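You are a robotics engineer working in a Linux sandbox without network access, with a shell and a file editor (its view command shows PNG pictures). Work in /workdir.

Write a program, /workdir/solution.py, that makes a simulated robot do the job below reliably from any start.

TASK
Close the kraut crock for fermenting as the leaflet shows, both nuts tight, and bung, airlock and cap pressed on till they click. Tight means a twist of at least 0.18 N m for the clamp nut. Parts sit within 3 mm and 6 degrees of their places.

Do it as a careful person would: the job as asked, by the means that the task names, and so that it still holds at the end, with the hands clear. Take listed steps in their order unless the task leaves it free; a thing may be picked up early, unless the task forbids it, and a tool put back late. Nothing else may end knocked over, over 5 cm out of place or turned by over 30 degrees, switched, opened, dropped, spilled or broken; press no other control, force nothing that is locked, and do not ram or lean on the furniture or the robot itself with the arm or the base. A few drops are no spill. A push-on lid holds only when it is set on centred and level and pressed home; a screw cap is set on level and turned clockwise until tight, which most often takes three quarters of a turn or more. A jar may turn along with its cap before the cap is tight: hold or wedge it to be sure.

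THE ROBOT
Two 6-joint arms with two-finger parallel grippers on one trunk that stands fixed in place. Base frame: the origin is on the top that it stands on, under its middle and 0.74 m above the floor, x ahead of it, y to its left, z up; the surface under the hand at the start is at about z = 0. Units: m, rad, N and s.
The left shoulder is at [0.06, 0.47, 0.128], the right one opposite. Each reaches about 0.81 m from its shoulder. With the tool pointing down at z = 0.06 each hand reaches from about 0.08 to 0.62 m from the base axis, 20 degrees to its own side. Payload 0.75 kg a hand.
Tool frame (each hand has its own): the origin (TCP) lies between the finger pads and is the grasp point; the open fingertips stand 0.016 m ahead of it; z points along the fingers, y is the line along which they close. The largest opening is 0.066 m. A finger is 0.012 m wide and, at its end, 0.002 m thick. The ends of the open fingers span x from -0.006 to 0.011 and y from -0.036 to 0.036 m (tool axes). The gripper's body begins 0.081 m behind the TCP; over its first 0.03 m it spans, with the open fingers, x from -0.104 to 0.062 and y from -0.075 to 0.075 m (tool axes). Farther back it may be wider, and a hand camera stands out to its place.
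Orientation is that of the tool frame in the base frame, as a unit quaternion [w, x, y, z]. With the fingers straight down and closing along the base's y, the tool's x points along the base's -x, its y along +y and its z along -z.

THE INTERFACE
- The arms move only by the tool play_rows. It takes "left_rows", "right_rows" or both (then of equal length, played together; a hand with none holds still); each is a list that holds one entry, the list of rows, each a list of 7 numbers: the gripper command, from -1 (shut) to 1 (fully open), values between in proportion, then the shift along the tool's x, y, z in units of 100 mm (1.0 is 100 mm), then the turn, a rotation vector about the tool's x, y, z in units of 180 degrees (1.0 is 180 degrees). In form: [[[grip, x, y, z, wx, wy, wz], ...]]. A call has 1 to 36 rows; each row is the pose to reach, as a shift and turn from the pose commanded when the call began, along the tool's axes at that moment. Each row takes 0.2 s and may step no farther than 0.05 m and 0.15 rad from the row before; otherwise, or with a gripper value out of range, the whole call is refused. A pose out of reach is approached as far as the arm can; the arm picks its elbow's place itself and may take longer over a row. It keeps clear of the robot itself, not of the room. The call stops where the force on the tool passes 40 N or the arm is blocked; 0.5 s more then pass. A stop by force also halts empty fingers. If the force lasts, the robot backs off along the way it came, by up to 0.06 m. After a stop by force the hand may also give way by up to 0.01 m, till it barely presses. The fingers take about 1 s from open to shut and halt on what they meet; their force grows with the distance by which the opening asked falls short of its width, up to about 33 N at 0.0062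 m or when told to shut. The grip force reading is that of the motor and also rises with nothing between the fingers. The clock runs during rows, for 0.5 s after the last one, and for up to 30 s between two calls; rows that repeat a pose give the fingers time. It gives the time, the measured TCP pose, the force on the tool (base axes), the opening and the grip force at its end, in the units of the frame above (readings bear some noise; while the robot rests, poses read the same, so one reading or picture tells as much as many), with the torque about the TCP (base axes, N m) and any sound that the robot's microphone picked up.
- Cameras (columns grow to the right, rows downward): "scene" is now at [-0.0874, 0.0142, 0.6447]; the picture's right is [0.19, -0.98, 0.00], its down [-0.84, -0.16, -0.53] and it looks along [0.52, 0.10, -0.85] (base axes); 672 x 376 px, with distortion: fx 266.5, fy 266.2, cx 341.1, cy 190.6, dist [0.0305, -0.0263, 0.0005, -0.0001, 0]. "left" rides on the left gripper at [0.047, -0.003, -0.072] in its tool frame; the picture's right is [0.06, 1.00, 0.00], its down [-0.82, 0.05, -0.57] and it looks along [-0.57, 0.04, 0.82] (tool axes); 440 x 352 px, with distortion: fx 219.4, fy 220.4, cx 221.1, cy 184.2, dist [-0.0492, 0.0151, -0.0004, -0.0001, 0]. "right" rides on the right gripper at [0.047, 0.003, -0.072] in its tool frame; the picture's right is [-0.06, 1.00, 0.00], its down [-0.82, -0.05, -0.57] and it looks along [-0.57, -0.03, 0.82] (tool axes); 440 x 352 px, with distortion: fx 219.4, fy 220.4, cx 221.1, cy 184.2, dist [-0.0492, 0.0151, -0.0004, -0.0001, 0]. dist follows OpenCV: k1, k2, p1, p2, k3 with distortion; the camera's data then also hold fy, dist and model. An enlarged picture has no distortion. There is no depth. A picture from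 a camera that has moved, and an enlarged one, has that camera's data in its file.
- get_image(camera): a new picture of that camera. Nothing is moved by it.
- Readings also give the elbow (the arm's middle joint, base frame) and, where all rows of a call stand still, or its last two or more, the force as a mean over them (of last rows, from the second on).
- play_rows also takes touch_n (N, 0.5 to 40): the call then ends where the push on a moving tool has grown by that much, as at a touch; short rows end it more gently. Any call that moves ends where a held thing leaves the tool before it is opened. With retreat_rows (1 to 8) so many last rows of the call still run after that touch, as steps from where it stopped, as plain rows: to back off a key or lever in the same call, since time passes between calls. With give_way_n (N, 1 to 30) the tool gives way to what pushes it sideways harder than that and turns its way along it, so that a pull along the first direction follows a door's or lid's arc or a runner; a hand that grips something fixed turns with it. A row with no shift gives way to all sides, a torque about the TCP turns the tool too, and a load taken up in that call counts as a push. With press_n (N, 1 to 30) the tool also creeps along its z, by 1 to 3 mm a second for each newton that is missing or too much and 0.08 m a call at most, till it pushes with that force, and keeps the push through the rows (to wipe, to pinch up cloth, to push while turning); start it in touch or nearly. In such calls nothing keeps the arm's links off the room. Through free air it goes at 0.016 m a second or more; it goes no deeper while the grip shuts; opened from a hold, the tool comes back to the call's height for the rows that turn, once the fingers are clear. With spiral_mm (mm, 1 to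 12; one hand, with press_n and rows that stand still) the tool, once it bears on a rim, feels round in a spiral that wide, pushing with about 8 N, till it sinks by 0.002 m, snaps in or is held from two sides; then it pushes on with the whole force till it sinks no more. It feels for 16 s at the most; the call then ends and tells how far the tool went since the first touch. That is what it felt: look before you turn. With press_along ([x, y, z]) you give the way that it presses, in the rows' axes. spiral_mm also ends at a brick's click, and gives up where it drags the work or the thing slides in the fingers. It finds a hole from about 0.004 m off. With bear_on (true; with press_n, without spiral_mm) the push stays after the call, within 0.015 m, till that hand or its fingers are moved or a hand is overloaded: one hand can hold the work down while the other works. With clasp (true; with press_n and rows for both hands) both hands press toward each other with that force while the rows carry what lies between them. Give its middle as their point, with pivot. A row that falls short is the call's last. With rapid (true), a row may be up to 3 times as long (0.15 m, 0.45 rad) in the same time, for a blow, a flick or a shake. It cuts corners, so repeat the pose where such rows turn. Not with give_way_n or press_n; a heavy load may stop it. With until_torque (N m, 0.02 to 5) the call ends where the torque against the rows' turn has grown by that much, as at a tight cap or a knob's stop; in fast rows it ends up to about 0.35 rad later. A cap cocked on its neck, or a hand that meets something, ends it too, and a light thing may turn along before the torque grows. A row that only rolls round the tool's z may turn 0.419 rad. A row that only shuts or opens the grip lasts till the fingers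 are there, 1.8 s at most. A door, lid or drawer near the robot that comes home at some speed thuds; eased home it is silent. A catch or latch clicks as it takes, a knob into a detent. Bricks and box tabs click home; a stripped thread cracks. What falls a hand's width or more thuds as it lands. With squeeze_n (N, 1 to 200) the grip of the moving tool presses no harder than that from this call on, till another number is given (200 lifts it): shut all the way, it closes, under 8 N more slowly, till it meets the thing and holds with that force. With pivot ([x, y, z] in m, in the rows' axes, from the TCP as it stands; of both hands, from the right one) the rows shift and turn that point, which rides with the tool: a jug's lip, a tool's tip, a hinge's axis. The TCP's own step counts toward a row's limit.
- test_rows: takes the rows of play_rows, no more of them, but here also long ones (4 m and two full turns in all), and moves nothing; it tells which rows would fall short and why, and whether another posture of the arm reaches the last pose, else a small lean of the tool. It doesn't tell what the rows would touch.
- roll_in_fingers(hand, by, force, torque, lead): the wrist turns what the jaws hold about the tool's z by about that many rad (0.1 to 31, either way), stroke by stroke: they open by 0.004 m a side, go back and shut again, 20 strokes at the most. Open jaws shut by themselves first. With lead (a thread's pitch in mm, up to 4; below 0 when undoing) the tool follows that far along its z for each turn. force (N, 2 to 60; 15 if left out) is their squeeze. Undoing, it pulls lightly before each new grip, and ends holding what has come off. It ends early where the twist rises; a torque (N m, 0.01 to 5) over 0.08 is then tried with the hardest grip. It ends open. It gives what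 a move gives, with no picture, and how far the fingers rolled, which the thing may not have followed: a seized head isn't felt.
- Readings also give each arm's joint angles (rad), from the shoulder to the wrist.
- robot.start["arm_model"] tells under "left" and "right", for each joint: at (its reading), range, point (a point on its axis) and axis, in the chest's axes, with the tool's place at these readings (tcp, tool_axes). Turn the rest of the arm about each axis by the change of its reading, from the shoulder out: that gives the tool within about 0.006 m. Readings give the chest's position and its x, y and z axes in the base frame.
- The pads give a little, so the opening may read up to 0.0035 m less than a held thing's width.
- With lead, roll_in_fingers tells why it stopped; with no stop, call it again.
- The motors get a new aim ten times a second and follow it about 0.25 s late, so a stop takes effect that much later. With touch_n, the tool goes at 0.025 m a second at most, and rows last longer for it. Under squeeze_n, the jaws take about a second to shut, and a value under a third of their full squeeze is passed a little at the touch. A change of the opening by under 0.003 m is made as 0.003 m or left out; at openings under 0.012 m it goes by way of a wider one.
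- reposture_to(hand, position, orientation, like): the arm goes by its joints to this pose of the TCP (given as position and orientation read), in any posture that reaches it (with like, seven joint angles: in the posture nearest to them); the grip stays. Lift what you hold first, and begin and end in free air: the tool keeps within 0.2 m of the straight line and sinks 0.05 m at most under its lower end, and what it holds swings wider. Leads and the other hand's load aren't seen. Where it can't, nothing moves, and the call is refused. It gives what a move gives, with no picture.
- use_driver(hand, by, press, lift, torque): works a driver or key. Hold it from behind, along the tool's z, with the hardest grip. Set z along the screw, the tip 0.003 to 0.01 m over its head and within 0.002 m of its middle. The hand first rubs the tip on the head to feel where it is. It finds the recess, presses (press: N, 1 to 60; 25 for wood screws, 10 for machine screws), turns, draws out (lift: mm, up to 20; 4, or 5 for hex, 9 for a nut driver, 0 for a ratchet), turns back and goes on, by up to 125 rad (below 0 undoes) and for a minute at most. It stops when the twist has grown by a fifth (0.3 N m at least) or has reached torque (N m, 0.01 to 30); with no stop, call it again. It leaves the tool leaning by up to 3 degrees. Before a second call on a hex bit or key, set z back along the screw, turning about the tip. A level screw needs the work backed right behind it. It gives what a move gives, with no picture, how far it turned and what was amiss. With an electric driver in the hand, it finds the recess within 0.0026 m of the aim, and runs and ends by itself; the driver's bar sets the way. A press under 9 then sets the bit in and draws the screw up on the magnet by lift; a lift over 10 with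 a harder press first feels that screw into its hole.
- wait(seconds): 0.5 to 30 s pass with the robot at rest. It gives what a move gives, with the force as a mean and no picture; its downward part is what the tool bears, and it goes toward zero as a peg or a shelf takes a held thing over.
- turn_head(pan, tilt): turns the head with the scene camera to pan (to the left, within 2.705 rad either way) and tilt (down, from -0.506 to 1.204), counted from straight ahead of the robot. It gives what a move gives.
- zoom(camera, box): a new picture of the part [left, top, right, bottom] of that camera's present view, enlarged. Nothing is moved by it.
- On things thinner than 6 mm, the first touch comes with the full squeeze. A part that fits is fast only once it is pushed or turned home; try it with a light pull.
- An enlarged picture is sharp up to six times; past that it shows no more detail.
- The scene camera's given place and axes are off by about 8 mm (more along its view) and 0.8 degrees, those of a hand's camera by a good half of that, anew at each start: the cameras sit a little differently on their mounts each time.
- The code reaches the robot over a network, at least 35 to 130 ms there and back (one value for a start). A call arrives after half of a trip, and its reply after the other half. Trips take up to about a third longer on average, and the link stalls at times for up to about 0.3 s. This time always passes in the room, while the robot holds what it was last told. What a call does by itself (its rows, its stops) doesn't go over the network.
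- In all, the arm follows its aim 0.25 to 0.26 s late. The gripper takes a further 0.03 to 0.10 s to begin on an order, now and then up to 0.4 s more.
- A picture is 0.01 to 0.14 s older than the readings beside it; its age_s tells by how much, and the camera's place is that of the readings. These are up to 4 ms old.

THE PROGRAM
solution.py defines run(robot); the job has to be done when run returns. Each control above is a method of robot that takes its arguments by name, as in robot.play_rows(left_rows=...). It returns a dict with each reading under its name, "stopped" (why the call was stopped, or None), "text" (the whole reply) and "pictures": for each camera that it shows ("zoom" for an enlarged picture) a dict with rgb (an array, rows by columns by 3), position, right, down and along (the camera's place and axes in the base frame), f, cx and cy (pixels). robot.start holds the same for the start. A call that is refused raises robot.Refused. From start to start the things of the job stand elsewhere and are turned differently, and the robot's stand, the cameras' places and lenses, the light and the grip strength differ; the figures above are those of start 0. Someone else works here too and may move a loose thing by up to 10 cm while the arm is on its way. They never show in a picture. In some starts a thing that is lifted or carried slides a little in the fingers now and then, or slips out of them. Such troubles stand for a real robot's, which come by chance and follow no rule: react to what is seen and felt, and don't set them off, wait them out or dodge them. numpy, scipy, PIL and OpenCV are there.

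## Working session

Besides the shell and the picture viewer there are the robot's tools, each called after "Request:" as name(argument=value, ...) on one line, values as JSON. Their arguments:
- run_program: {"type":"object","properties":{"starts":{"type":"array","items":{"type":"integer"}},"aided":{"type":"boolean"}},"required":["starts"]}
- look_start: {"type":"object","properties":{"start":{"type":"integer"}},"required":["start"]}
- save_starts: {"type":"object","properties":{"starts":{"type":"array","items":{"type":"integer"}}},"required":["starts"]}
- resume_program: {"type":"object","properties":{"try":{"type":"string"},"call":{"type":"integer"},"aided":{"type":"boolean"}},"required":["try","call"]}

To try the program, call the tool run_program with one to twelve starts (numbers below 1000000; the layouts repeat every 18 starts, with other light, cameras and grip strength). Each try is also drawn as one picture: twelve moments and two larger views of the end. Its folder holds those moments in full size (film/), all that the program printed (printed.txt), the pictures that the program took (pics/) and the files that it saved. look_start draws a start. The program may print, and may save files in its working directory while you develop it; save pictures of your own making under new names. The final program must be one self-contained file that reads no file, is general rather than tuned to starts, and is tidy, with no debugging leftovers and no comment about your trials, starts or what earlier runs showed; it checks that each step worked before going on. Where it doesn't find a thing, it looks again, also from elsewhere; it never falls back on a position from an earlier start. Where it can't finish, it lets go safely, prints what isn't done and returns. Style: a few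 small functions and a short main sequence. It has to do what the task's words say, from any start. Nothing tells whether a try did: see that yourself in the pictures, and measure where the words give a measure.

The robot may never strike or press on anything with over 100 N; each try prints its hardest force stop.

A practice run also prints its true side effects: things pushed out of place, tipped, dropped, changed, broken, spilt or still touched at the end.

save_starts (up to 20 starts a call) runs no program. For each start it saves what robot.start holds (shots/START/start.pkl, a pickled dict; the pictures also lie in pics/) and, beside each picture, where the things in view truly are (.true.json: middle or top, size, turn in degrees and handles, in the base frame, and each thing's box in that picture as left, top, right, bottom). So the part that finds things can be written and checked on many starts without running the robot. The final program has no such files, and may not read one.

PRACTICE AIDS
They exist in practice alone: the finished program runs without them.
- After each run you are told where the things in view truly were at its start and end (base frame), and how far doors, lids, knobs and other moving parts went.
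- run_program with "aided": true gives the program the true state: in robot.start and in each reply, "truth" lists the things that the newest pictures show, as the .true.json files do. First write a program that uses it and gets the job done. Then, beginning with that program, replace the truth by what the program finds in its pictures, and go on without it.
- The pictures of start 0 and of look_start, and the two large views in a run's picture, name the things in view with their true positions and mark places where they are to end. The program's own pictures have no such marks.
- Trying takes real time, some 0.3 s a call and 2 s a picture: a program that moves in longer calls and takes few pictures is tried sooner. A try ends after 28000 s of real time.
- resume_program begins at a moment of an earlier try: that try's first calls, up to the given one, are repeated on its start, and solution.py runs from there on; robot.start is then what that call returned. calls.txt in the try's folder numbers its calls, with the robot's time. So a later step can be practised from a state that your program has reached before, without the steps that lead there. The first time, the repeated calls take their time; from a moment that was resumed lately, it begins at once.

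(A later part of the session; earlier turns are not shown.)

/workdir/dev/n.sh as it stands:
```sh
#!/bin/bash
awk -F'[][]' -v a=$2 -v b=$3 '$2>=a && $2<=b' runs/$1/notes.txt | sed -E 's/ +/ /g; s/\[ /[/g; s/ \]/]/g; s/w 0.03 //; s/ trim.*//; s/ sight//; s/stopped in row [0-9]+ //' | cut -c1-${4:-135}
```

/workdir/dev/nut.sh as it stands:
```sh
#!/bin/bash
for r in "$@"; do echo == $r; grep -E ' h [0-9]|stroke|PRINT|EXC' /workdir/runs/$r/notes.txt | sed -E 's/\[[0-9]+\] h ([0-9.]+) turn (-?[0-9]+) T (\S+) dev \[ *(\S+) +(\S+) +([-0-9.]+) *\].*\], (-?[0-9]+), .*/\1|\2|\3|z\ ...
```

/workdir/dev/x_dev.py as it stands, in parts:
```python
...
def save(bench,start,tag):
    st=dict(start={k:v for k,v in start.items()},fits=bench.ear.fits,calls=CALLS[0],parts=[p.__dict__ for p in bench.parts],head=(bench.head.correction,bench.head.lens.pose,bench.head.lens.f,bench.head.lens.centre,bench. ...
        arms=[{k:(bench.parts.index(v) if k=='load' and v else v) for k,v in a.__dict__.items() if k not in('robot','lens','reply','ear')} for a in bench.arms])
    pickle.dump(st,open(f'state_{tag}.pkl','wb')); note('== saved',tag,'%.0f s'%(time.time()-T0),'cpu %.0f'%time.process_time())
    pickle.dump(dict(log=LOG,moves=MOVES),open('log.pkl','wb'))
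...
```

Request:
run_program(starts=[144,145,146,147,148,149,150,151,152,153,154,155], aided=true)

```text
start 144: the program ran to its end; ended at 2999 s after 1765 calls; force stops 2, the hardest at 41 N; side effects: none; picture: runs/045_start144/film.png
truly, at the start (base frame, m): kraut crock middle [0.299, 0.114, 0.075], turned -105.0 degrees; pressing grid middle [0.235, 0.333, 0.019], turned 171.0 degrees; weight stone middle [0.457, 0.386, 0.016], turned -103.0 degrees; weight stone middle [0.472, 0.165, 0.016], turned 37.0 degrees; rubber seal middle [0.405, 0.564, 0.004], turned 166.0 degrees; crock lid middle [0.376, -0.151, 0.013], turned -91.0 degrees; airlock bell middle [0.497, 0.054, 0.015], turned -60.0 degrees; clamp nut middle [0.069, 0.177, 0.008], turned -13.0 degrees; clamp nut middle [0.422, 0.051, 0.008], turned 4.0 degrees; rubber bung middle [0.267, -0.229, 0.012], turned -174.0 degrees; airlock cup middle [0.155, 0.061, 0.017], turned -36.0 degrees; dust cap middle [0.149, -0.288, 0.006], turned -39.0 degrees; airlock holder middle [0.235, -0.07, 0.012], turned -90.0 degrees; kraut crock leaflet middle [0.644, 0.1, 0.133], turned -90.0 degrees
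truly, at the end (base frame, m): kraut crock middle [0.297, 0.114, 0.075], turned -107.0 degrees; pressing grid middle [0.297, 0.114, 0.094], turned 154.0 degrees; weight stone middle [0.269, 0.122, 0.094], turned 73.0 degrees; weight stone middle [0.325, 0.106, 0.094], turned -107.0 degrees; rubber seal middle [0.297, 0.114, 0.119], turned 88.0 degrees; crock lid middle [0.297, 0.113, 0.136], turned -107.0 degrees; airlock bell middle [0.293, 0.104, 0.185], turned 158.0 degrees; clamp nut middle [0.32, 0.191, 0.142], turned -134.0 degrees; clamp nut middle [0.274, 0.038, 0.142], turned -147.0 degrees; rubber bung middle [0.297, 0.112, 0.152], turned 119.0 degrees; airlock cup middle [0.295, 0.106, 0.176], turned 64.0 degrees; dust cap middle [0.294, 0.099, 0.202], turned -139.0 degrees; airlock holder middle [0.235, -0.07, 0.012], turned -90.0 degrees; kraut crock leaflet middle [0.644, 0.1, 0.133], turned -90.0 degrees
EXC Trouble('too many tries')

start 145: the program ran to its end; ended at 3892 s after 2078 calls; force stops 0; side effects: none; picture: runs/045_start145/film.png
truly, at the start (base frame, m): kraut crock middle [0.461, 0.095, 0.075], turned 88.0 degrees; pressing grid middle [0.232, 0.26, 0.019], turned 97.0 degrees; weight stone middle [0.35, 0.167, 0.016], turned -88.0 degrees; weight stone middle [0.422, 0.331, 0.016], turned 18.0 degrees; rubber seal middle [0.333, 0.573, 0.004], turned -20.0 degrees; crock lid middle [0.472, -0.156, 0.013], turned 90.0 degrees; airlock bell middle [0.345, -0.22, 0.015], turned -108.0 degrees; clamp nut middle [0.568, 0.203, 0.008], turned -91.0 degrees; clamp nut middle [0.153, 0.05, 0.008], turned 45.0 degrees; rubber bung middle [0.245, 0.108, 0.012], turned 124.0 degrees; airlock cup middle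 [0.308, -0.149, 0.017], turned 40.0 degrees; dust cap middle [0.187, -0.159, 0.006], turned 2.0 degrees; airlock holder middle [0.285, -0.02, 0.012], turned -90.0 degrees; kraut crock leaflet middle [0.699, 0.153, 0.133], turned -91.0 degrees
truly, at the end (base frame, m): kraut crock middle [0.457, 0.094, 0.075], turned 87.0 degrees; pressing grid middle [0.458, 0.092, 0.094], turned -53.0 degrees; weight stone middle [0.427, 0.094, 0.094], turned 89.0 degrees; weight stone middle [0.487, 0.091, 0.094], turned -93.0 degrees; rubber seal middle [0.458, 0.093, 0.119], turned 137.0 degrees; crock lid middle [0.458, 0.093, 0.136], turned -93.0 degrees; airlock bell middle [0.345, -0.22, 0.015], turned -108.0 degrees; clamp nut middle [0.453, 0.014, 0.142], turned -110.0 degrees; clamp nut middle [0.461, 0.174, 0.142], turned 47.0 degrees; rubber bung middle [0.445, 0.114, 0.164], turned -29.0 degrees; airlock cup middle [0.433, 0.133, 0.158], turned 13.0 degrees; dust cap middle [0.187, -0.159, 0.006], turned 2.0 degrees
EXC Trouble('too many tries')

start 146: the program ran to its end; ended at 363 s after 305 calls; force stops 0; side effects: none; picture: runs/045_start146/film.png
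truly, at the start (base frame, m): kraut crock middle [0.365, 0.05, 0.075], turned -90.0 degrees; pressing grid middle [0.107, 0.156, 0.019], turned 27.0 degrees; weight stone middle [0.409, 0.253, 0.016], turned -79.0 degrees; weight stone middle [0.306, 0.223, 0.016], turned -101.0 degrees; rubber seal middle [0.479, 0.481, 0.004], turned 24.0 degrees; crock lid middle [0.466, -0.273, 0.013], turned -108.0 degrees; airlock bell middle [0.188, -0.074, 0.015], turned 55.0 degrees; clamp nut middle [0.554, 0.221, 0.008], turned -30.0 degrees; clamp nut middle [0.476, 0.164, 0.008], turned 98.0 degrees; rubber bung middle [0.33, -0.249, 0.012], turned 12.0 degrees; airlock cup middle [0.527, -0.106, 0.017], turned 140.0 degrees; dust cap middle [0.282, -0.421, 0.006], turned 138.0 degrees; airlock holder middle [0.285, -0.12, 0.012], turned -90.0 degrees; kraut crock leaflet middle [0.694, 0.05, 0.133], turned -90.0 degrees
truly, at the end (base frame, m): kraut crock middle [0.365, 0.05, 0.075], turned -90.0 degrees; pressing grid middle [0.365, 0.049, 0.094], turned 87.0 degrees; weight stone middle [0.335, 0.049, 0.094], turned 90.0 degrees; weight stone middle [0.314, 0.217, 0.016], turned -124.0 degrees; rubber seal middle [0.479, 0.481, 0.004], turned 24.0 degrees; crock lid middle [0.466, -0.273, 0.013], turned -108.0 degrees; airlock bell middle [0.188, -0.074, 0.015], turned 55.0 degrees; clamp nut middle [0.554, 0.221, 0.008], turned -30.0 degrees; clamp nut middle [0.476, 0.164, 0.008], turned 98.0 degrees; rubber bung middle [0.33, -0.249, 0.012], turned 12.0 degrees; airlock cup middle [0.527, -0.106, 0.017], turned 140.0 degrees; dust cap middle [0.282, -0.421, 0.006], turned 138.0 degrees; airlock holder middle [0.285, -0.12, 0.012], turned -90.0 degrees
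EXC Trouble('too many tries')

start 147: the program ran to its end; ended at 4316 s after 2387 calls; force stops 6, the hardest at 41 N; side effects: none; picture: runs/045_start147/film.png
truly, at the start (base frame, m): kraut crock middle [0.403, 0.069, 0.075], turned -97.0 degrees; pressing grid middle [0.195, 0.205, 0.019], turned 172.0 degrees; weight stone middle [0.527, 0.113, 0.016], turned 83.0 degrees; weight stone middle [0.228, 0.357, 0.016], turned 69.0 degrees; rubber seal middle [0.476, 0.409, 0.004], turned -87.0 degrees; crock lid middle [0.434, -0.217, 0.013], turned 85.0 degrees; airlock bell middle [0.154, -0.252, 0.015], turned -23.0 degrees; clamp nut middle [0.088, -0.082, 0.008], turned -64.0 degrees; clamp nut middle [0.244, -0.011, 0.008], turned -121.0 degrees; rubber bung middle [0.248, -0.343, 0.012], turned 110.0 degrees; airlock cup middle [0.157, -0.074, 0.017], turned -136.0 degrees; dust cap middle [0.249, -0.227, 0.006], turned -59.0 degrees; airlock holder middle [0.285, -0.12, 0.012], turned -90.0 degrees; kraut crock leaflet middle [0.681, 0.006, 0.133], turned -92.0 degrees
truly, at the end (base frame, m): kraut crock middle [0.405, 0.068, 0.075], turned -102.0 degrees; pressing grid middle [0.405, 0.066, 0.094], turned 160.0 degrees; weight stone middle [0.433, 0.062, 0.094], turned -101.0 degrees; weight stone middle [0.376, 0.075, 0.094], turned 77.0 degrees; rubber seal middle [0.405, 0.067, 0.119], turned -62.0 degrees; crock lid middle [0.404, 0.067, 0.136], turned 79.0 degrees; airlock bell middle [0.405, 0.066, 0.183], turned 7.0 degrees; clamp nut middle [0.389, -0.011, 0.142], turned 157.0 degrees; clamp nut middle [0.421, 0.146, 0.142], turned -157.0 degrees; rubber bung middle [0.404, 0.067, 0.148], turned 89.0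 degrees; airlock cup middle [0.404, 0.067, 0.173], turned 63.0 degrees; dust cap middle [0.404, 0.067, 0.2], turned 0.0 degrees; airlock holder middle [0.285, -0.12, 0.012], turned -90.0 degrees

start 148: the program ran to its end; ended at 4638 s after 2632 calls; force stops 7, the hardest at 41 N; side effects: none; picture: runs/045_start148/film.png
truly, at the start (base frame, m): kraut crock middle [0.329, 0.05, 0.075], turned 158.0 degrees; pressing grid middle [0.234, 0.246, 0.019], turned 35.0 degrees; weight stone middle [0.454, 0.256, 0.016], turned 120.0 degrees; weight stone middle [0.502, 0.06, 0.016], turned -87.0 degrees; rubber seal middle [0.273, 0.46, 0.004], turned 23.0 degrees; crock lid middle [0.431, -0.269, 0.013], turned -85.0 degrees; airlock bell middle [0.505, -0.039, 0.015], turned -140.0 degrees; clamp nut middle [0.126, -0.105, 0.008], turned -167.0 degrees; clamp nut middle [0.139, -0.169, 0.008], turned -48.0 degrees; rubber bung middle [0.403, -0.085, 0.012], turned -113.0 degrees; airlock cup middle [0.23, -0.425, 0.017], turned 87.0 degrees; dust cap middle [0.198, -0.296, 0.006], turned -91.0 degrees; airlock holder middle [0.235, -0.17, 0.012], turned -90.0 degrees; kraut crock leaflet middle [0.644, 0.0, 0.133], turned -90.0 degrees
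truly, at the end (base frame, m): kraut crock middle [0.329, 0.052, 0.075], turned 158.0 degrees; pressing grid middle [0.33, 0.051, 0.094], turned 32.0 degrees; weight stone middle [0.318, 0.025, 0.094], turned 157.0 degrees; weight stone middle [0.341, 0.078, 0.094], turned -23.0 degrees; rubber seal middle [0.329, 0.053, 0.119], turned -38.0 degrees; crock lid middle [0.33, 0.051, 0.136], turned 158.0 degrees; airlock bell middle [0.329, 0.052, 0.184], turned 35.0 degrees; clamp nut middle [0.404, 0.023, 0.142], turned 125.0 degrees; clamp nut middle [0.255, 0.082, 0.142], turned -161.0 degrees; rubber bung middle [0.33, 0.051, 0.15], turned -65.0 degrees; airlock cup middle [0.33, 0.051, 0.174], turned -92.0 degrees; dust cap middle [0.33, 0.051, 0.201], turned -26.0 degrees; airlock holder middle [0.235, -0.17, 0.012], turned -90.0 degrees

start 149: the program ran to its end; ended at 6821 s after 3695 calls; force stops 0; side effects: none; picture: runs/045_start149/film.png
truly, at the start (base frame, m): kraut crock middle [0.448, -0.029, 0.075], turned -152.0 degrees; pressing grid middle [0.196, 0.306, 0.019], turned -97.0 degrees; weight stone middle [0.247, 0.157, 0.016], turned 174.0 degrees; weight stone middle [0.511, 0.144, 0.016], turned -24.0 degrees; rubber seal middle [0.509, 0.304, 0.004], turned -89.0 degrees; crock lid middle [0.463, -0.34, 0.013], turned 81.0 degrees; airlock bell middle [0.23, -0.459, 0.015], turned -45.0 degrees; clamp nut middle [0.288, -0.129, 0.008], turned 90.0 degrees; clamp nut middle [0.274, -0.049, 0.008], turned -69.0 degrees; rubber bung middle [0.208, -0.235, 0.012], turned -151.0 degrees; airlock cup middle [0.363, -0.183, 0.017], turned 113.0 degrees; dust cap middle [0.142, -0.296, 0.006], turned 150.0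 degrees; airlock holder middle [0.285, -0.22, 0.012], turned -90.0 degrees; kraut crock leaflet middle [0.691, -0.022, 0.133], turned -87.0 degrees
truly, at the end (base frame, m): kraut crock middle [0.465, -0.008, 0.075], turned -158.0 degrees; weight stone middle [0.453, 0.02, 0.094], turned 24.0 degrees; weight stone middle [0.479, -0.034, 0.094], turned -157.0 degrees; rubber seal middle [0.465, -0.009, 0.119], turned -133.0 degrees; crock lid middle [0.465, -0.007, 0.136], turned -157.0 degrees; airlock bell middle [0.23, -0.459, 0.015], turned -45.0 degrees; clamp nut middle [0.539, 0.023, 0.142], turned -71.0 degrees; clamp nut middle [0.391, -0.038, 0.142], turned -98.0 degrees; rubber bung middle [0.449, -0.026, 0.164], turned 157.0 degrees; airlock cup middle [0.436, -0.045, 0.157], turned -7.0 degrees; dust cap middle [0.142, -0.296, 0.006], turned 150.0 degrees; airlock holder middle [0.285, -0.22, 0.012], turned -90.0 degrees
EXC Trouble('too many tries')

start 150: the program ran to its end; ended at 4395 s after 2392 calls; force stops 2, the hardest at 40 N; side effects: kc airlock is still touched; picture: runs/045_start150/film.png
truly, at the start (base frame, m): kraut crock middle [0.495, 0.113, 0.075], turned 90.0 degrees; pressing grid middle [0.251, 0.23, 0.019], turned -166.0 degrees; weight stone middle [0.383, 0.315, 0.016], turned -8.0 degrees; weight stone middle [0.365, 0.105, 0.016], turned -76.0 degrees; rubber seal middle [0.323, 0.478, 0.004], turned -128.0 degrees; crock lid middle [0.44, -0.115, 0.013], turned 74.0 degrees; airlock bell middle [0.241, -0.269, 0.015], turned 8.0 degrees; clamp nut middle [0.133, 0.329, 0.008], turned 30.0 degrees; clamp nut middle [0.241, 0.018, 0.008], turned 84.0 degrees; rubber bung middle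 [0.265, 0.114, 0.012], turned 125.0 degrees; airlock cup middle [0.154, -0.162, 0.017], turned -79.0 degrees; dust cap middle [0.371, -0.385, 0.006], turned -32.0 degrees; airlock holder middle [0.285, -0.12, 0.012], turned -90.0 degrees; kraut crock leaflet middle [0.692, 0.051, 0.133], turned -90.0 degrees
truly, at the end (base frame, m): kraut crock middle [0.487, 0.11, 0.075], turned 87.0 degrees; pressing grid middle [0.488, 0.11, 0.094], turned 170.0 degrees; weight stone middle [0.516, 0.11, 0.094], turned -93.0 degrees; weight stone middle [0.459, 0.112, 0.094], turned 86.0 degrees; rubber seal middle [0.487, 0.111, 0.119], turned -179.0 degrees; crock lid middle [0.488, 0.109, 0.136], turned -93.0 degrees; airlock bell middle [0.492, 0.11, 0.226], turned 6.0 degrees; clamp nut middle [0.483, 0.03, 0.142], turned 162.0 degrees; clamp nut middle [0.492, 0.19, 0.142], turned 80.0 degrees; rubber bung middle [0.491, 0.108, 0.192], turned 122.0 degrees; airlock cup middle [0.49, 0.109, 0.216], turned 102.0 degrees; dust cap middle [0.371, -0.385, 0.006], turned -32.0 degrees; kraut crock leaflet middle [0.692, 0.051, 0.133], turned -90.0 degrees; airlock holder middle [0.285, -0.12, 0.012], turned -90.0 degrees
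EXC Trouble('too many tries')

start 151: the program ran to its end; ended at 4233 s after 2378 calls; force stops 6, the hardest at 42 N; side effects: none; picture: runs/045_start151/film.png
truly, at the start (base frame, m): kraut crock middle [0.372, 0.152, 0.075], turned -1.0 degrees; pressing grid middle [0.184, 0.326, 0.019], turned -66.0 degrees; weight stone middle [0.329, 0.32, 0.016], turned -54.0 degrees; weight stone middle [0.421, 0.366, 0.016], turned 77.0 degrees; rubber seal middle [0.303, 0.554, 0.004], turned -64.0 degrees; crock lid middle [0.37, -0.151, 0.013], turned -86.0 degrees; airlock bell middle [0.124, -0.326, 0.015], turned 85.0 degrees; clamp nut middle [0.16, 0.029, 0.008], turned -18.0 degrees; clamp nut middle [0.194, 0.158, 0.008], turned -134.0 degrees; rubber bung middle [0.484, -0.12, 0.012], turned -7.0 degrees; airlock cup middle [0.415, 0.023, 0.017], turned -171.0 degrees; dust cap middle [0.149, -0.193, 0.006], turned -138.0 degrees; airlock holder middle [0.235, -0.07, 0.012], turned -90.0 degrees; kraut crock leaflet middle [0.644, 0.1, 0.133], turned -90.0 degrees
truly, at the end (base frame, m): kraut crock middle [0.369, 0.15, 0.075], turned 2.0 degrees; pressing grid middle [0.368, 0.152, 0.094], turned -127.0 degrees; weight stone middle [0.37, 0.181, 0.094], turned -1.0 degrees; weight stone middle [0.371, 0.12, 0.094], turned -179.0 degrees; rubber seal middle [0.369, 0.15, 0.119], turned -131.0 degrees; crock lid middle [0.37, 0.15, 0.136], turned -178.0 degrees; airlock bell middle [0.371, 0.149, 0.183], turned 24.0 degrees; clamp nut middle [0.449, 0.152, 0.142], turned -75.0 degrees; clamp nut middle [0.289, 0.147, 0.142], turned -112.0 degrees; rubber bung middle [0.37, 0.15, 0.148], turned -53.0 degrees; airlock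 cup middle [0.37, 0.15, 0.173], turned 37.0 degrees; dust cap middle [0.37, 0.15, 0.2], turned 154.0 degrees

start 152: the program ran to its end; ended at 4214 s after 2360 calls; force stops 12, the hardest at 40 N; side effects: none; picture: runs/045_start152/film.png
truly, at the start (base frame, m): kraut crock middle [0.403, -0.073, 0.075], turned -89.0 degrees; pressing grid middle [0.241, 0.071, 0.019], turned -167.0 degrees; weight stone middle [0.432, 0.102, 0.016], turned -75.0 degrees; weight stone middle [0.189, 0.222, 0.016], turned -89.0 degrees; rubber seal middle [0.401, 0.317, 0.004], turned 159.0 degrees; crock lid middle [0.442, -0.393, 0.013], turned -21.0 degrees; airlock bell middle [0.112, -0.185, 0.015], turned -163.0 degrees; clamp nut middle [0.169, -0.279, 0.008], turned 76.0 degrees; clamp nut middle [0.091, -0.28, 0.008], turned -70.0 degrees; rubber bung middle [0.233, -0.149, 0.012], turned -122.0 degrees; airlock cup middle [0.416, -0.221, 0.017], turned 17.0 degrees; dust cap middle [0.176, -0.391, 0.006], turned -115.0 degrees; airlock holder middle [0.235, -0.27, 0.012], turned -90.0 degrees; kraut crock leaflet middle [0.62, -0.038, 0.133], turned -92.0 degrees
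truly, at the end (base frame, m): kraut crock middle [0.404, -0.072, 0.075], turned -88.0 degrees; pressing grid middle [0.405, -0.07, 0.094], turned 174.0 degrees; weight stone middle [0.375, -0.072, 0.094], turned 92.0 degrees; rubber seal middle [0.404, -0.071, 0.119], turned 146.0 degrees; crock lid middle [0.404, -0.071, 0.136], turned 92.0 degrees; airlock bell middle [0.406, -0.073, 0.183], turned 113.0 degrees; clamp nut middle [0.401, 0.008, 0.142], turned 129.0 degrees; clamp nut middle [0.407, -0.152, 0.142], turned -113.0 degrees; rubber bung middle [0.404, -0.071, 0.148], turned -135.0 degrees; airlock cup middle [0.404, -0.071, 0.173], turned -100.0 degrees; dust cap middle [0.404, -0.071, 0.2], turned 55.0 degrees; airlock holder middle [0.235, -0.27, 0.012], turned -90.0 degrees

start 153: the program ran to its end; ended at 4479 s after 2449 calls; force stops 5, the hardest at 42 N; side effects: none; picture: runs/045_start153/film.png
truly, at the start (base frame, m): kraut crock middle [0.377, 0.075, 0.075], turned -95.0 degrees; pressing grid middle [0.143, 0.203, 0.019], turned -21.0 degrees; weight stone middle [0.524, 0.157, 0.016], turned 152.0 degrees; weight stone middle [0.516, 0.273, 0.016], turned 169.0 degrees; rubber seal middle [0.478, 0.458, 0.004], turned 78.0 degrees; crock lid middle [0.474, -0.182, 0.013], turned 101.0 degrees; airlock bell middle [0.306, -0.235, 0.015], turned 72.0 degrees; clamp nut middle [0.411, 0.229, 0.008], turned -89.0 degrees; clamp nut middle [0.211, -0.04, 0.008], turned -169.0 degrees; rubber bung middle [0.521, 0.031, 0.012], turned 47.0 degrees; airlock cup middle [0.162, -0.336, 0.017], turned -154.0 degrees; dust cap middle [0.168, -0.162, 0.006], turned -66.0 degrees; airlock holder middle [0.285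, -0.12, 0.012], turned -90.0 degrees; kraut crock leaflet middle [0.694, 0.05, 0.133], turned -90.0 degrees
truly, at the end (base frame, m): kraut crock middle [0.377, 0.072, 0.075], turned -98.0 degrees; weight stone middle [0.407, 0.068, 0.094], turned -99.0 degrees; weight stone middle [0.349, 0.076, 0.094], turned 82.0 degrees; rubber seal middle [0.377, 0.072, 0.119], turned 23.0 degrees; crock lid middle [0.378, 0.071, 0.136], turned 82.0 degrees; airlock bell middle [0.377, 0.071, 0.183], turned 81.0 degrees; clamp nut middle [0.389, 0.151, 0.142], turned 141.0 degrees; clamp nut middle [0.366, -0.008, 0.142], turned 87.0 degrees; rubber bung middle [0.378, 0.071, 0.148], turned 114.0 degrees; airlock cup middle [0.378, 0.071, 0.173], turned 39.0 degrees; dust cap middle [0.378, 0.071, 0.2], turned 18.0 degrees; airlock holder middle [0.285, -0.12, 0.012], turned -90.0 degrees

start 154: the program ran to its end; ended at 4616 s after 2727 calls; force stops 8, the hardest at 42 N; side effects: none; picture: runs/045_start154/film.png
truly, at the start (base frame, m): kraut crock middle [0.411, 0.154, 0.075], turned 131.0 degrees; pressing grid middle [0.097, 0.207, 0.019], turned -172.0 degrees; weight stone middle [0.47, 0.336, 0.016], turned -143.0 degrees; weight stone middle [0.343, 0.362, 0.016], turned -1.0 degrees; rubber seal middle [0.36, 0.501, 0.004], turned -28.0 degrees; crock lid middle [0.42, -0.137, 0.013], turned -91.0 degrees; airlock bell middle [0.158, -0.359, 0.015], turned 20.0 degrees; clamp nut middle [0.294, -0.119, 0.008], turned -104.0 degrees; clamp nut middle [0.21, 0.124, 0.008], turned 40.0 degrees; rubber bung middle [0.142, -0.063, 0.012], turned 4.0 degrees; airlock cup middle [0.093, -0.141, 0.017], turned 135.0 degrees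; dust cap middle [0.378, -0.304, 0.006], turned -170.0 degrees; airlock holder middle [0.235, -0.07, 0.012], turned -90.0 degrees; kraut crock leaflet middle [0.652, 0.12, 0.133], turned -90.0 degrees
truly, at the end (base frame, m): kraut crock middle [0.409, 0.154, 0.075], turned 127.0 degrees; weight stone middle [0.384, 0.136, 0.094], turned 127.0 degrees; weight stone middle [0.433, 0.172, 0.094], turned -54.0 degrees; rubber seal middle [0.41, 0.154, 0.119], turned -147.0 degrees; crock lid middle [0.409, 0.154, 0.136], turned -54.0 degrees; airlock bell middle [0.41, 0.152, 0.184], turned -22.0 degrees; clamp nut middle [0.362, 0.218, 0.142], turned -148.0 degrees; clamp nut middle [0.457, 0.089, 0.142], turned -23.0 degrees; rubber bung middle [0.409, 0.154, 0.15], turned 109.0 degrees; airlock cup middle [0.409, 0.154, 0.174], turned 26.0 degrees; dust cap middle [0.409, 0.154, 0.201], turned 132.0 degrees

start 155: the program ran to its end; ended at 3937 s after 2377 calls; force stops 7, the hardest at 42 N; side effects: none; picture: runs/045_start155/film.png
truly, at the start (base frame, m): kraut crock middle [0.358, 0.087, 0.075], turned -86.0 degrees; pressing grid middle [0.499, 0.071, 0.019], turned -180.0 degrees; weight stone middle [0.506, 0.396, 0.016], turned 79.0 degrees; weight stone middle [0.526, 0.25, 0.016], turned 139.0 degrees; rubber seal middle [0.301, 0.437, 0.004], turned 153.0 degrees; crock lid middle [0.475, -0.26, 0.013], turned -9.0 degrees; airlock bell middle [0.202, -0.201, 0.015], turned 110.0 degrees; clamp nut middle [0.348, -0.056, 0.008], turned 121.0 degrees; clamp nut middle [0.244, 0.263, 0.008], turned 34.0 degrees; rubber bung middle [0.245, 0.118, 0.012], turned 169.0 degrees; airlock cup middle [0.193, -0.387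, 0.017], turned 31.0 degrees; dust cap middle [0.093, -0.167, 0.006], turned 165.0 degrees; airlock holder middle [0.285, -0.12, 0.012], turned -90.0 degrees; kraut crock leaflet middle [0.699, 0.032, 0.133], turned -91.0 degrees
truly, at the end (base frame, m): kraut crock middle [0.355, 0.087, 0.075], turned -89.0 degrees; pressing grid middle [0.355, 0.086, 0.094], turned 62.0 degrees; weight stone middle [0.325, 0.086, 0.094], turned 90.0 degrees; weight stone middle [0.385, 0.087, 0.094], turned -89.0 degrees; rubber seal middle [0.355, 0.088, 0.119], turned 94.0 degrees; crock lid middle [0.355, 0.086, 0.136], turned -89.0 degrees; airlock bell middle [0.358, 0.087, 0.184], turned 74.0 degrees; clamp nut middle [0.354, 0.167, 0.142], turned 153.0 degrees; clamp nut middle [0.356, 0.007, 0.142], turned -83.0 degrees; rubber bung middle [0.355, 0.086, 0.15], turned 41.0 degrees; airlock cup middle [0.355, 0.086, 0.174], turned -116.0 degrees; dust cap middle [0.355, 0.086, 0.201], turned 159.0 degrees; airlock holder middle [0.285, -0.12, 0.012], turned -90.0 degrees
```

```bash
cd /workdir; for s in 144 145 146 147 148 149 150 151 152 153 154 155; do echo "=== $s"; grep -E 'XP (pull|pry|recover|trouble)|saved (bung|cup|cap|bell)|PRINT|EXC' runs/045_start$s/notes.txt | sed -E 's/ [0-9]+ s cpu [0-9]+//; s/== saved /+/; s/PRINT trying again: /!/; s/XP //; s/ cap [0-9]+\/[0-9]+//; s/ cup [0-9]+\/[0-9]+//' | cut -c1-70 | tr '\n' ' '; echo; done
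```

```text
=== 144
[183] !the stone does not sit right [1208] +bung [1290] +cup [1316] pull cup 10 popped rise 8.8 bung 157/3 [1340] recover cup grip OK bung 149/0 [1386] +bell [1575] !the cap did not click [1623] !the cap is not seen at the crock [1640] !the cap is not where it was [1657] !the cap is not where it was [1723] !the cap is not seen at the crock [1729] !no clear way for the arm [1735] !no clear way for the arm [1741] !no clear way for the arm [1747] !no clear way for the arm [1753] !no clear way for the arm [1759] !no clear way for the arm [1765] !no clear way for the arm [1765] EXC (Trouble('too many tries'), ['attempt']) 
=== 145
[219] !the stone does not sit right [458] !missed the seal [563] !the seal does not go in [636] !the seal does not sit right [1887] +bung [1976] +cup [1996] pull cup 14 popped rise 12.9 bung 162/4 [2005] trouble the cup is not seen at the crock [2015] !matmul: Input operand 0 does not have enough dimensions (has 0 [2015] EXC  "solution.py", line 1843, in fit_part [2023] !matmul: Input operand 0 does not have enough dimensions (has 0 [2023] EXC  "solution.py", line 1843, in fit_part [2031] !matmul: Input operand 0 does not have enough dimensions (has 0 [2031] EXC  "solution.py", line 1843, in fit_part [2038] !no way to move the bell [2043] !no way to move the bell [2048] !no way to move the bell [2053] !no way to move the bell [2058] !no way to move the bell [2063] !no way to move the bell [2068] !no way to move the bell [2073] !no way to move the bell [2078] !no way to move the bell [2078] EXC (Trouble('too many tries'), ['attempt']) 
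=== 146
[195] !the stone does not sit right [236] !the arm was held up: stopped in row 8 (left hand): the held thi [245] !no clear way for the arm [251] !no clear way for the arm [257] !no clear way for the arm [263] !no clear way for the arm [269] !no clear way for the arm [275] !no clear way for the arm [281] !no clear way for the arm [287] !no clear way for the arm [293] !no clear way for the arm [299] !no clear way for the arm [305] !no clear way for the arm [305] EXC (Trouble('too many tries'), ['attempt']) 
=== 147
[379] !the stone does not sit right [402] !no room to set the stone down as it is held [1598] +bung [1675] +cup [1695] pull cup 14 popped rise 8.2 bung 157/4 [1716] recover cup grip OK bung 149/0 [1795] +bell [1896] +cap [1914] pull cap 3 popped rise 5.2 bung 149/0 [1935] recover cap grip OK bung 149/0 [1948] pry 4 fits 2 bung 149/1 [1970] pull cap 5 popped rise 3.1 bung 149/0 [1989] recover cap tip OK bung 149/0 [2003] pry 2 fits 2 bung 149/1 [2031] recover cap grip FAILED bung 150/0 [2054] recover cap twist FAILED bung 148/0 [2072] recover cap circle FAILED bung 148/0 [2102] recover cap lift FAILED bung 148/0 [2122] recover cap tip FAILED bung 148/0 [2137] pry 8 fits 2 bung 149/2 [2155] recover cap tip FAILED bung 148/0 [2177] recover cap grip FAILED bung 150/0 [2197] recover cap twist FAILED bung 148/0 [2219] recover cap circle FAILED bung 148/0 [2245] recover cap lift FAILED bung 150/0 [2264] pull cap 7 SILENT rise 6.5 bung 156/0 [2292] recover cap grip FAILED bung 150/0 [2318] recover cap twist FAILED bung 148/0 [2338] recover cap circle FAILED bung 148/0 [2366] recover cap lift FAILED bung 150/0 [2384] recover cap tip FAILED bung 148/0 
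=== 148
[327] !the arm was held up: stopped in row 5 (left hand): the held thi [1523] +bung [1605] +cup [1626] pull cup 3 popped rise 0.4 bung 149/0 [1649] recover cup grip OK bung 149/0 [1730] +bell [1827] +cap [1845] pull cap 5 popped rise 3.0 bung 152/0 [1873] recover cap grip FAILED bung 150/0 [1891] recover cap twist FAILED bung 148/0 [1919] recover cap circle FAILED bung 148/0 [1945] recover cap lift FAILED bung 150/0 [1965] recover cap tip FAILED bung 150/0 [1982] pry 8 fits 2 bung 150/5 [2005] recover cap grip FAILED bung 150/0 [2028] recover cap twist FAILED bung 148/0 [2055] recover cap circle FAILED bung 148/0 [2081] recover cap lift FAILED bung 150/0 [2098] recover cap tip FAILED bung 150/0 [2116] pull cap 7 SILENT rise 8.2 bung 158/0 [2136] recover cap tip FAILED bung 150/0 [2158] recover cap grip FAILED bung 150/0 [2177] recover cap twist FAILED bung 148/0 [2204] recover cap circle FAILED bung 148/0 [2235] recover cap lift FAILED bung 150/0 [2253] pry 8 fits 2 bung 149/3 [2279] recover cap grip FAILED bung 150/0 [2297] recover cap twist FAILED bung 148/0 [2322] recover cap circle FAILED bung 148/0 [2350] recover cap lift FAILED bung 150/0 [2370] recover cap tip FAILED bung 150/0 [2385] pry 8 fits 2 bung 149/3 [2405] recover cap tip FAILED bung 150/0 [2433] recover cap grip FAILED bung 150/0 [2451] recover cap twist FAILED bung 148/0 [2473] recover cap circle FAILED bung 148/0 [2497] recover cap lift FAILED bung 150/0 [2514] pull cap 5 SILENT rise 5.2 bung 155/1 [2543] recover cap grip FAILED bung 150/0 [2564] recover cap twist FAILED bung 148/0 [2585] recover cap circle FAILED bung 148/0 [2611] recover cap lift FAILED bung 150/0 [2629] recover cap tip FAILED bung 150/0 
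=== 149
[269] !the stone is not where it was [2559] !the nut does not get tight [2966] !the nut does not get tight [3366] !the nut does not get tight [3489] +bung [3568] +cup [3594] pull cup 14 popped rise 13.0 bung 161/3 [3603] trouble the cup is not seen at the crock [3614] !matmul: Input operand 0 does not have enough dimensions (has 0 [3614] EXC  "solution.py", line 1843, in fit_part [3621] !matmul: Input operand 0 does not have enough dimensions (has 0 [3621] EXC  "solution.py", line 1843, in fit_part [3629] !matmul: Input operand 0 does not have enough dimensions (has 0 [3629] EXC  "solution.py", line 1843, in fit_part [3637] !matmul: Input operand 0 does not have enough dimensions (has 0 [3637] EXC  "solution.py", line 1843, in fit_part [3645] !matmul: Input operand 0 does not have enough dimensions (has 0 [3645] EXC  "solution.py", line 1843, in fit_part [3652] !matmul: Input operand 0 does not have enough dimensions (has 0 [3652] EXC  "solution.py", line 1843, in fit_part [3659] !matmul: Input operand 0 does not have enough dimensions (has 0 [3659] EXC  "solution.py", line 1843, in fit_part [3666] !matmul: Input operand 0 does not have enough dimensions (has 0 [3666] EXC  "solution.py", line 1843, in fit_part [3673] !matmul: Input operand 0 does not have enough dimensions (has 0 [3673] EXC  "solution.py", line 1843, in fit_part [3681] !matmul: Input operand 0 does not have enough dimensions (has 0 [3681] EXC  "solution.py", line 1843, in fit_part [3688] !matmul: Input operand 0 does not have enough dimensions (has 0 [3688] EXC  "solution.py", line 1843, in fit_part [3695] !matmul: Input operand 0 does not have enough dimensions (has 0 [3695] EXC  "solution.py", line 1843, in fit_part [3695] EXC (Trouble('too many tries'), ['attempt']) 
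=== 150
[466] !the seal does not go in [1273] !the nut is not seen at the crock [1941] +bung [2031] +cup [2052] pull cup 14 SILENT rise 1.1 bung 150/1 [2079] recover cup grip FAILED bung 149/0 [2100] recover cup twist FAILED bung 149/0 [2125] recover cup circle FAILED bung 149/0 [2152] recover cup lift FAILED bung 149/0 [2233] +bell [2356] !the cup did not click [2382] !no clear way for the arm [2383] !no clear way for the arm [2384] !no clear way for the arm [2385] !no clear way for the arm [2386] !no clear way for the arm [2387] !no clear way for the arm [2388] !no clear way for the arm [2389] !no clear way for the arm [2390] !no clear way for the arm [2391] !no clear way for the arm [2392] !no clear way for the arm [2392] EXC (Trouble('too many tries'), ['attempt']) 
=== 151
[82] !the grid is not where it was [394] !the stone does not sit right [1414] +bung [1466] +cup [1481] pull cup 7 popped rise 4.7 bung 153/2 [1505] recover cup grip OK bung 149/0 [1585] +bell [1685] +cap [1699] pull cap 3 popped rise 2.1 bung 148/0 [1723] recover cap grip OK bung 148/0 [1738] pry 6 fits 2 bung 149/1 [1760] recover cap grip FAILED bung 150/0 [1782] recover cap twist FAILED bung 150/0 [1805] recover cap circle FAILED bung 148/0 [1831] recover cap lift FAILED bung 150/0 [1851] recover cap tip FAILED bung 148/0 [1868] pull cap 10 SILENT rise 6.9 bung 156/1 [1888] recover cap tip FAILED bung 148/0 [1911] recover cap grip FAILED bung 150/0 [1931] recover cap twist FAILED bung 148/0 [1949] recover cap circle FAILED bung 148/0 [1976] recover cap lift FAILED bung 150/0 [1992] pry 8 fits 2 bung 149/3 [2018] recover cap grip FAILED bung 150/0 [2039] recover cap twist FAILED bung 148/0 [2065] recover cap circle FAILED bung 148/0 [2091] recover cap lift FAILED bung 150/0 [2111] recover cap tip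 FAILED bung 148/0 [2126] pry 8 fits 2 bung 149/4 [2147] recover cap tip FAILED bung 148/0 [2171] recover cap grip FAILED bung 150/0 [2190] recover cap twist FAILED bung 148/0 [2216] recover cap circle FAILED bung 150/0 [2243] recover cap lift FAILED bung 150/0 [2261] pull cap 5 SILENT rise 5.5 bung 155/0 [2288] recover cap grip FAILED bung 150/0 [2306] recover cap twist FAILED bung 148/0 [2329] recover cap circle FAILED bung 148/0 [2357] recover cap lift FAILED bung 150/0 [2375] recover cap tip FAILED bung 148/0 
=== 152
[233] !the stone does not sit right [1532] +bung [1614] +cup [1631] pull cup 5 popped rise 0.2 bung 149/0 [1658] recover cup grip OK  [1712] +bell [1781] +cap [1800] pull cap 3 popped rise 2.7 bung 149/1 [1822] pry 8 fits 4 bung 149/0 [1842] pull cap 7 popped rise 5.5 bung 149/0 [1862] recover cap tip FAILED  [1887] recover cap grip FAILED  [1907] recover cap twist FAILED  [1930] recover cap circle FAILED  [1959] recover cap lift FAILED  [1975] pry 8 fits 2 bung 149/3 [2003] recover cap grip FAILED  [2026] recover cap twist FAILED  [2051] recover cap circle FAILED  [2080] recover cap lift FAILED  [2103] recover cap tip FAILED  [2118] pry 8 fits 2 bung 149/3 [2141] recover cap tip FAILED  [2166] recover cap grip FAILED  [2184] recover cap twist FAILED  [2204] recover cap circle FAILED  [2232] recover cap lift FAILED  [2249] pull cap 7 SILENT rise 5.2 bung 155/1 [2274] recover cap grip FAILED  [2289] recover cap twist FAILED  [2314] recover cap circle FAILED  [2339] recover cap lift FAILED  [2357] recover cap tip FAILED  
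=== 153
[143] !the stone is not where it was [1501] +bung [1517] !the arm was held up: it fell short [1604] +cup [1622] pull cup 1.5 popped rise 1.3 bung 150/0 [1650] recover cup grip OK bung 149/0 [1730] +bell [1840] +cap [1859] pull cap 5 popped rise 2.0 bung 150/1 [1887] recover cap grip FAILED bung 150/0 [1911] recover cap twist FAILED bung 148/0 [1940] recover cap circle FAILED bung 148/0 [1965] recover cap lift FAILED bung 150/0 [1983] recover cap tip FAILED bung 150/0 [1999] pry 8 fits 2 bung 150/5 [2027] recover cap grip FAILED bung 150/0 [2044] recover cap twist FAILED bung 148/0 [2071] recover cap circle FAILED bung 148/0 [2096] recover cap lift FAILED bung 150/0 [2113] recover cap tip FAILED bung 148/0 [2131] pull cap 5 SILENT rise 6.1 bung 154/1 [2156] recover cap tip FAILED bung 150/0 [2178] recover cap grip FAILED bung 150/0 [2200] recover cap twist FAILED bung 148/0 [2223] recover cap circle FAILED bung 148/0 [2252] recover cap lift FAILED bung 150/0 [2267] pry 8 fits 2 bung 149/3 [2295] recover cap grip OK bung 149/0 [2312] pry 8 fits 3 bung 148/0 [2331] pull cap 7 popped rise 4.5 bung 153/1 [2359] recover cap grip FAILED bung 150/0 [2380] recover cap twist FAILED bung 148/0 [2399] recover cap circle FAILED bung 148/0 [2426] recover cap lift FAILED bung 150/0 [2446] recover cap tip FAILED bung 148/0 
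=== 154
[207] !the stone does not sit right [293] !the stone does not sit right [409] !the seal is not where it was [1601] +bung [1698] +cup [1713] pull cup 1.5 popped rise 0.5 bung 149/1 [1738] recover cup grip OK bung 149/0 [1815] +bell [1919] +cap [1936] pull cap 1.5 popped rise 1.6 bung 150/0 [1960] recover cap grip FAILED bung 150/0 [1980] recover cap twist FAILED bung 148/0 [2007] recover cap circle FAILED bung 148/0 [2037] recover cap lift FAILED bung 150/0 [2055] recover cap tip FAILED bung 150/0 [2070] pry 8 fits 2 bung 150/5 [2096] recover cap grip FAILED bung 150/0 [2119] recover cap twist FAILED bung 148/0 [2142] recover cap circle FAILED bung 148/0 [2170] recover cap lift FAILED bung 148/0 [2187] recover cap tip FAILED bung 148/0 [2205] pull cap 5 SILENT rise 8.2 bung 157/1 [2225] recover cap tip FAILED bung 148/0 [2249] recover cap grip FAILED bung 150/0 [2270] recover cap twist FAILED bung 148/0 [2292] recover cap circle FAILED bung 148/0 [2320] recover cap lift FAILED bung 150/0 [2338] pry 8 fits 2 bung 149/4 [2360] recover cap grip FAILED bung 150/0 [2381] recover cap twist FAILED bung 148/0 [2406] recover cap circle FAILED bung 148/0 [2436] recover cap lift FAILED bung 150/0 [2456] recover cap tip FAILED bung 150/0 [2471] pry 8 fits 2 bung 150/6 [2493] recover cap tip FAILED bung 150/0 [2514] recover cap grip FAILED bung 150/0 [2537] recover cap twist FAILED bung 148/0 [2564] recover cap circle FAILED bung 148/0 [2594] recover cap lift FAILED bung 150/0 [2605] pull cap 1.5 SILENT rise 6.4 bung 156/0 [2630] recover cap grip FAILED bung 150/0 [2653] recover cap twist FAILED bung 148/0 [2677] recover cap circle FAILED bung 148/0 [2705] recover cap lift FAILED bung 150/0 [2724] recover cap tip FAILED bung 150/0 
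=== 155
[1325] +bung [1372] +cup [1393] pull cup 7 popped rise 1.9 bung 150/2 [1418] recover cup grip OK bung 149/0 [1494] +bell [1594] +cap [1606] pull cap 1.5 popped rise 0.2 bung 149/1 [1633] recover cap grip FAILED bung 150/0 [1655] recover cap twist FAILED bung 148/0 [1678] recover cap circle FAILED bung 148/0 [1701] recover cap lift FAILED bung 150/0 [1719] recover cap tip FAILED bung 148/0 [1734] pry 8 fits 2 bung 148/0 [1759] recover cap grip FAILED bung 150/0 [1782] recover cap twist FAILED bung 148/0 [1808] recover cap circle FAILED bung 148/0 [1834] recover cap lift FAILED bung 150/0 [1851] recover cap tip FAILED bung 148/0 [1867] pull cap 5 SILENT rise 6.0 bung 155/1 [1888] recover cap tip FAILED bung 148/0 [1914] recover cap grip FAILED bung 150/0 [1934] recover cap twist FAILED bung 148/0 [1960] recover cap circle FAILED bung 148/0 [1986] recover cap lift FAILED bung 150/0 [2001] pry 8 fits 2 bung 150/5 [2027] recover cap grip FAILED bung 150/0 [2046] recover cap twist FAILED bung 148/0 [2070] recover cap circle FAILED bung 148/0 [2098] recover cap lift FAILED bung 150/0 [2115] recover cap tip FAILED bung 148/0 [2131] pry 8 fits 2 bung 149/4 [2151] recover cap tip FAILED bung 150/0 [2173] recover cap grip FAILED bung 150/0 [2194] recover cap twist FAILED bung 148/0 [2215] recover cap circle FAILED bung 148/0 [2241] recover cap lift FAILED bung 148/0 [2256] pull cap 7 SILENT rise 5.1 bung 154/1 [2283] recover cap grip FAILED bung 148/0 [2306] recover cap twist FAILED bung 148/0 [2331] recover cap circle FAILED bung 148/0 [2356] recover cap lift FAILED bung 150/0 [2374] recover cap tip FAILED bung 150/0 
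```

```bash
cd /workdir; dev/n.sh 045_start144 1455 1640 150 | sed -E 's/own [^[]*//' ; dev/n.sh 045_start153 2270 2295 150| sed -E 's/own [^[]*//'
```

```text
[1455] cap l 0.83 0.87 [-1.2 0.1 223.3] true [-1.2 0.7 223.] 1 mis [0.4 22. 1.4]
[1458] cap l 0.82 0.87 [-1.1 -0.4 217.6] true [-1. -0.3 217.] 0 mis [0.3 16.2 1.7]
[1467] SOUND heard: pop
[1469] cap l 0.87 0.87 [-1.6 -1.6 201.6] true [-1.6 -1.5 201.] 2 mis [1.7 0.2 0.9]
[1475] cap l 0.9 0.88 [-0.6 -0. 201.5] true [0. 0. 201.] 0 mis [0.5 0.3 0.7]
[1481] cap l 0.81 0.88 [-0.6 -0.2 201.5] true [0. 0. 201.] 0 mis [0.5 0.2 0.7]
[1485] press 0 [1.2 -0.7 0.5] Fz 12.1
[1485] bung 148/0 cup 173/0 cap 201/0
[1486] press 4 [1.1 -0.7 0.2] Fz 13.7
[1486] bung 148/0 cup 173/0 cap 201/0
[1487] SOUND heard: snap
[1487] press 8 [1.1 -0.7 -1.] Fz 15.5
[1487] bung 148/0 cup 173/1 cap 200/1
[1488] press 12 [1. -0.7 -1.2] Fz 21.5
[1488] bung 148/0 cup 173/0 cap 200/0
[1489] press 16 [1.2 -0.8 -1.3] Fz 35.7
[1489] bung 148/0 cup 172/0 cap 200/0
[1490] press 20 [1.2 -0.8 -1.4] Fz 32.1
[1490] bung 148/0 cup 172/0 cap 200/0
[1491] STOP (left hand): the force on the tool passed its limit at 41 N (the readings are from after the 
[1496] cap l 0.71 0.85 [-0.7 -0.3 200.3] true [0. 0. 200.] 0 mis [0.6 -1. 0.7]
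[1502] cap l 0.73 0.83 [-0.6 -0.5 200.1] true [0. 0. 200.] 0 mis [0.8 -1.2 0.8]
[1511] press 0 [-0.1 -0.1 0.1] Fz -4.3
[1511] bung 149/0 cup 173/0 cap 200/0
[1512] press 4 [-0.1 -0.1 -0.2] Fz 12.1
[1512] bung 148/0 cup 173/0 cap 200/0
[1513] press 8 [-0. -0.1 -0.3] Fz 14.3
[1513] bung 148/0 cup 173/0 cap 200/0
[1514] press 12 [-0.1 -0.1 -0.3] Fz 21.6
[1514] bung 148/0 cup 172/0 cap 200/0
[1515] press 16 [-0.1 0. -0.6] Fz 24.6
[1515] bung 148/0 cup 172/0 cap 199/0
[1516] press 20 [-0.1 -0.1 -5.2] Fz 29.9
[1516] bung 148/0 cup 172/0 cap 200/0
[1517] press 26 [-0.6 0.7 -30.3] Fz 14.0
[1517] bung 149/1 cup 173/1 cap 200/1
[1518] press 2 [-0.7 0.6 -23.4] Fz -9.6
[1518] bung 155/1 cup 179/1 cap 206/1
[1523] cap l 0.8 0.89 [-0.5 -0.4 201.3] true [0. 0. 201.] 0 mis [0.8 0.2 0.7]
[1529] cap l 0.82 0.89 [-0.5 -0.4 201.3] true [0. 0. 201.] 0 mis [0.8 0.2 0.7]
[1538] press 0 [0.2 0.2 0.3] Fz -0.7
[1538] bung 150/0 cup 174/0 cap 201/0
[1539] press 4 [0.4 -0.1 -0.3] Fz 19.6
[1539] bung 150/0 cup 174/0 cap 201/0
[1540] press 8 [0.3 -0.1 -0.5] Fz 17.6
[1540] bung 150/0 cup 174/0 cap 201/0
[1541] press 12 [0.4 0.1 -0.7] Fz 20.9
[1541] bung 149/0 cup 173/0 cap 200/0
[1542] press 16 [0.5 0.2 -2.] Fz 28.3
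[1542] bung 148/0 cup 172/0 cap 200/0
[1543] press 20 [0.4 0.2 -2.5] Fz 30.3
[1543] bung 148/0 cup 172/0 cap 200/0
[1544] press 26 [-0.3 1.1 -27.8] Fz 20.0
[1544] bung 148/0 cup 173/0 cap 200/0
[1545] press 2 [-0.2 1.3 -20.5] Fz -5.3
[1545] bung 155/1 cup 179/1 cap 206/1
[1550] cap l 0.8 0.89 [-0.7 -0.8 201.2] true [-1. -0.3 201.] 0 mis [1. 0.1 0.7]
[1556] cap l 0.79 0.88 [-0.6 -0.7 201.2] true [-1. -0.3 201.] 0 mis [1. 0.1 0.9]
[1563] press 0 [0.1 -0.1 0.1] Fz 6.0
[1563] bung 150/1 cup 174/1 cap 201/0
[1564] press 4 [0. 0. -0.2] Fz 5.4
[1564] bung 150/0 cup 174/0 cap 201/1
[1565] press 8 [-0. 0.1 -0.4] Fz 22.5
[1565] bung 149/0 cup 174/0 cap 201/0
[1566] press 12 [0.1 0. -0.5] Fz 16.8
[1566] bung 149/0 cup 173/0 cap 200/0
[1567] press 16 [0. -0.1 -1.] Fz 22.9
[1567] bung 149/1 cup 173/1 cap 200/1
[1568] press 20 [0.2 0.7 -4.3] Fz 31.9
[1568] bung 148/0 cup 172/0 cap 200/0
[1569] press 26 [0.1 0.5 -13.8] Fz 29.2
[1569] bung 148/0 cup 172/0 cap 200/0
[1570] press 2 [0. 0.8 -13.4] Fz -2.3
[1570] bung 149/0 cup 173/0 cap 200/0
[1575] cap l 0.73 0.85 [-0.6 -0.5 200.] true [0. 0. 200.] 0 mis [0.7 -1.2 0.5]
[1575] PRINT trying again: the cap did not click
[1598] picked cap left cost 1.1 lean 1 w 38.6 [0.5 -0.8 4.6 -0.1 0.1 -0.2]
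[1603] cap l 0.76 0.76 [-1.8 -1.8 222.7] true [-1.6 -1.5 223.] 1 mis [2. 21.4 0.2]
[1606] cap l 0.81 0.8 [-0.3 -0.4 216.2] true [-1. -0.3 216.] 1 mis [0.9 14.9 0.9]
[1616] cap l 0.8 0.83 [-0.7 -0.6 206.2] true [-1. -0.3 206.] 1 mis [0.6 4.8 0.6]
[1623] failed cap [7. 5. 148. 0. 0. 8. 37. 0. 3. 4. 92. 214. 38. 0. 33. 36. 2. 11.] [60. 6. 166. 0. 0. 14. 42. 10. 48. 43. 128. 236. 42. 0. 35. 36. 16
[1623] PRINT trying again: the cap is not seen at the crock
[1640] PRINT trying again: the cap is not where it was
[2275] cap l 0.83 0.89 [-0.6 -0.9 201.5] true [-0.9 -1.1 201.] 0 mis [0.3 0.1 0.3]
[2286] press 0 [0. -0.1 0.1] Fz 2.6
[2286] bung 150/0 cup 174/0 cap 201/0
[2287] press 4 [0.1 -0.2 -0.1] Fz 7.9
[2287] bung 150/0 cup 174/0 cap 201/0
[2288] press 8 [0.2 -0.2 -0.3] Fz 21.9
[2288] bung 149/0 cup 174/0 cap 201/0
[2289] press 12 [0.2 -0.2 -0.3] Fz 18.3
[2289] bung 149/0 cup 173/0 cap 200/0
[2290] press 16 [0.3 0.2 -1.9] Fz 26.2
[2290] bung 148/0 cup 172/0 cap 200/0
[2291] press 20 [0.2 0.3 -2.2] Fz 35.8
[2291] bung 148/0 cup 172/0 cap 200/0
[2292] SOUND heard: snap
[2292] press 26 [-0.3 0.4 -37.1] Fz 21.7
[2292] bung 149/0 cup 173/0 cap 200/0
[2293] press 2 [-0.4 0.2 -37.1] Fz -19.2
[2293] bung 149/0 cup 173/0 cap 200/0
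[2295] XP recover cap grip OK bung 149/0 cup 173/0 cap 200/0
[2295] == saved x 3525 s cpu 412
```

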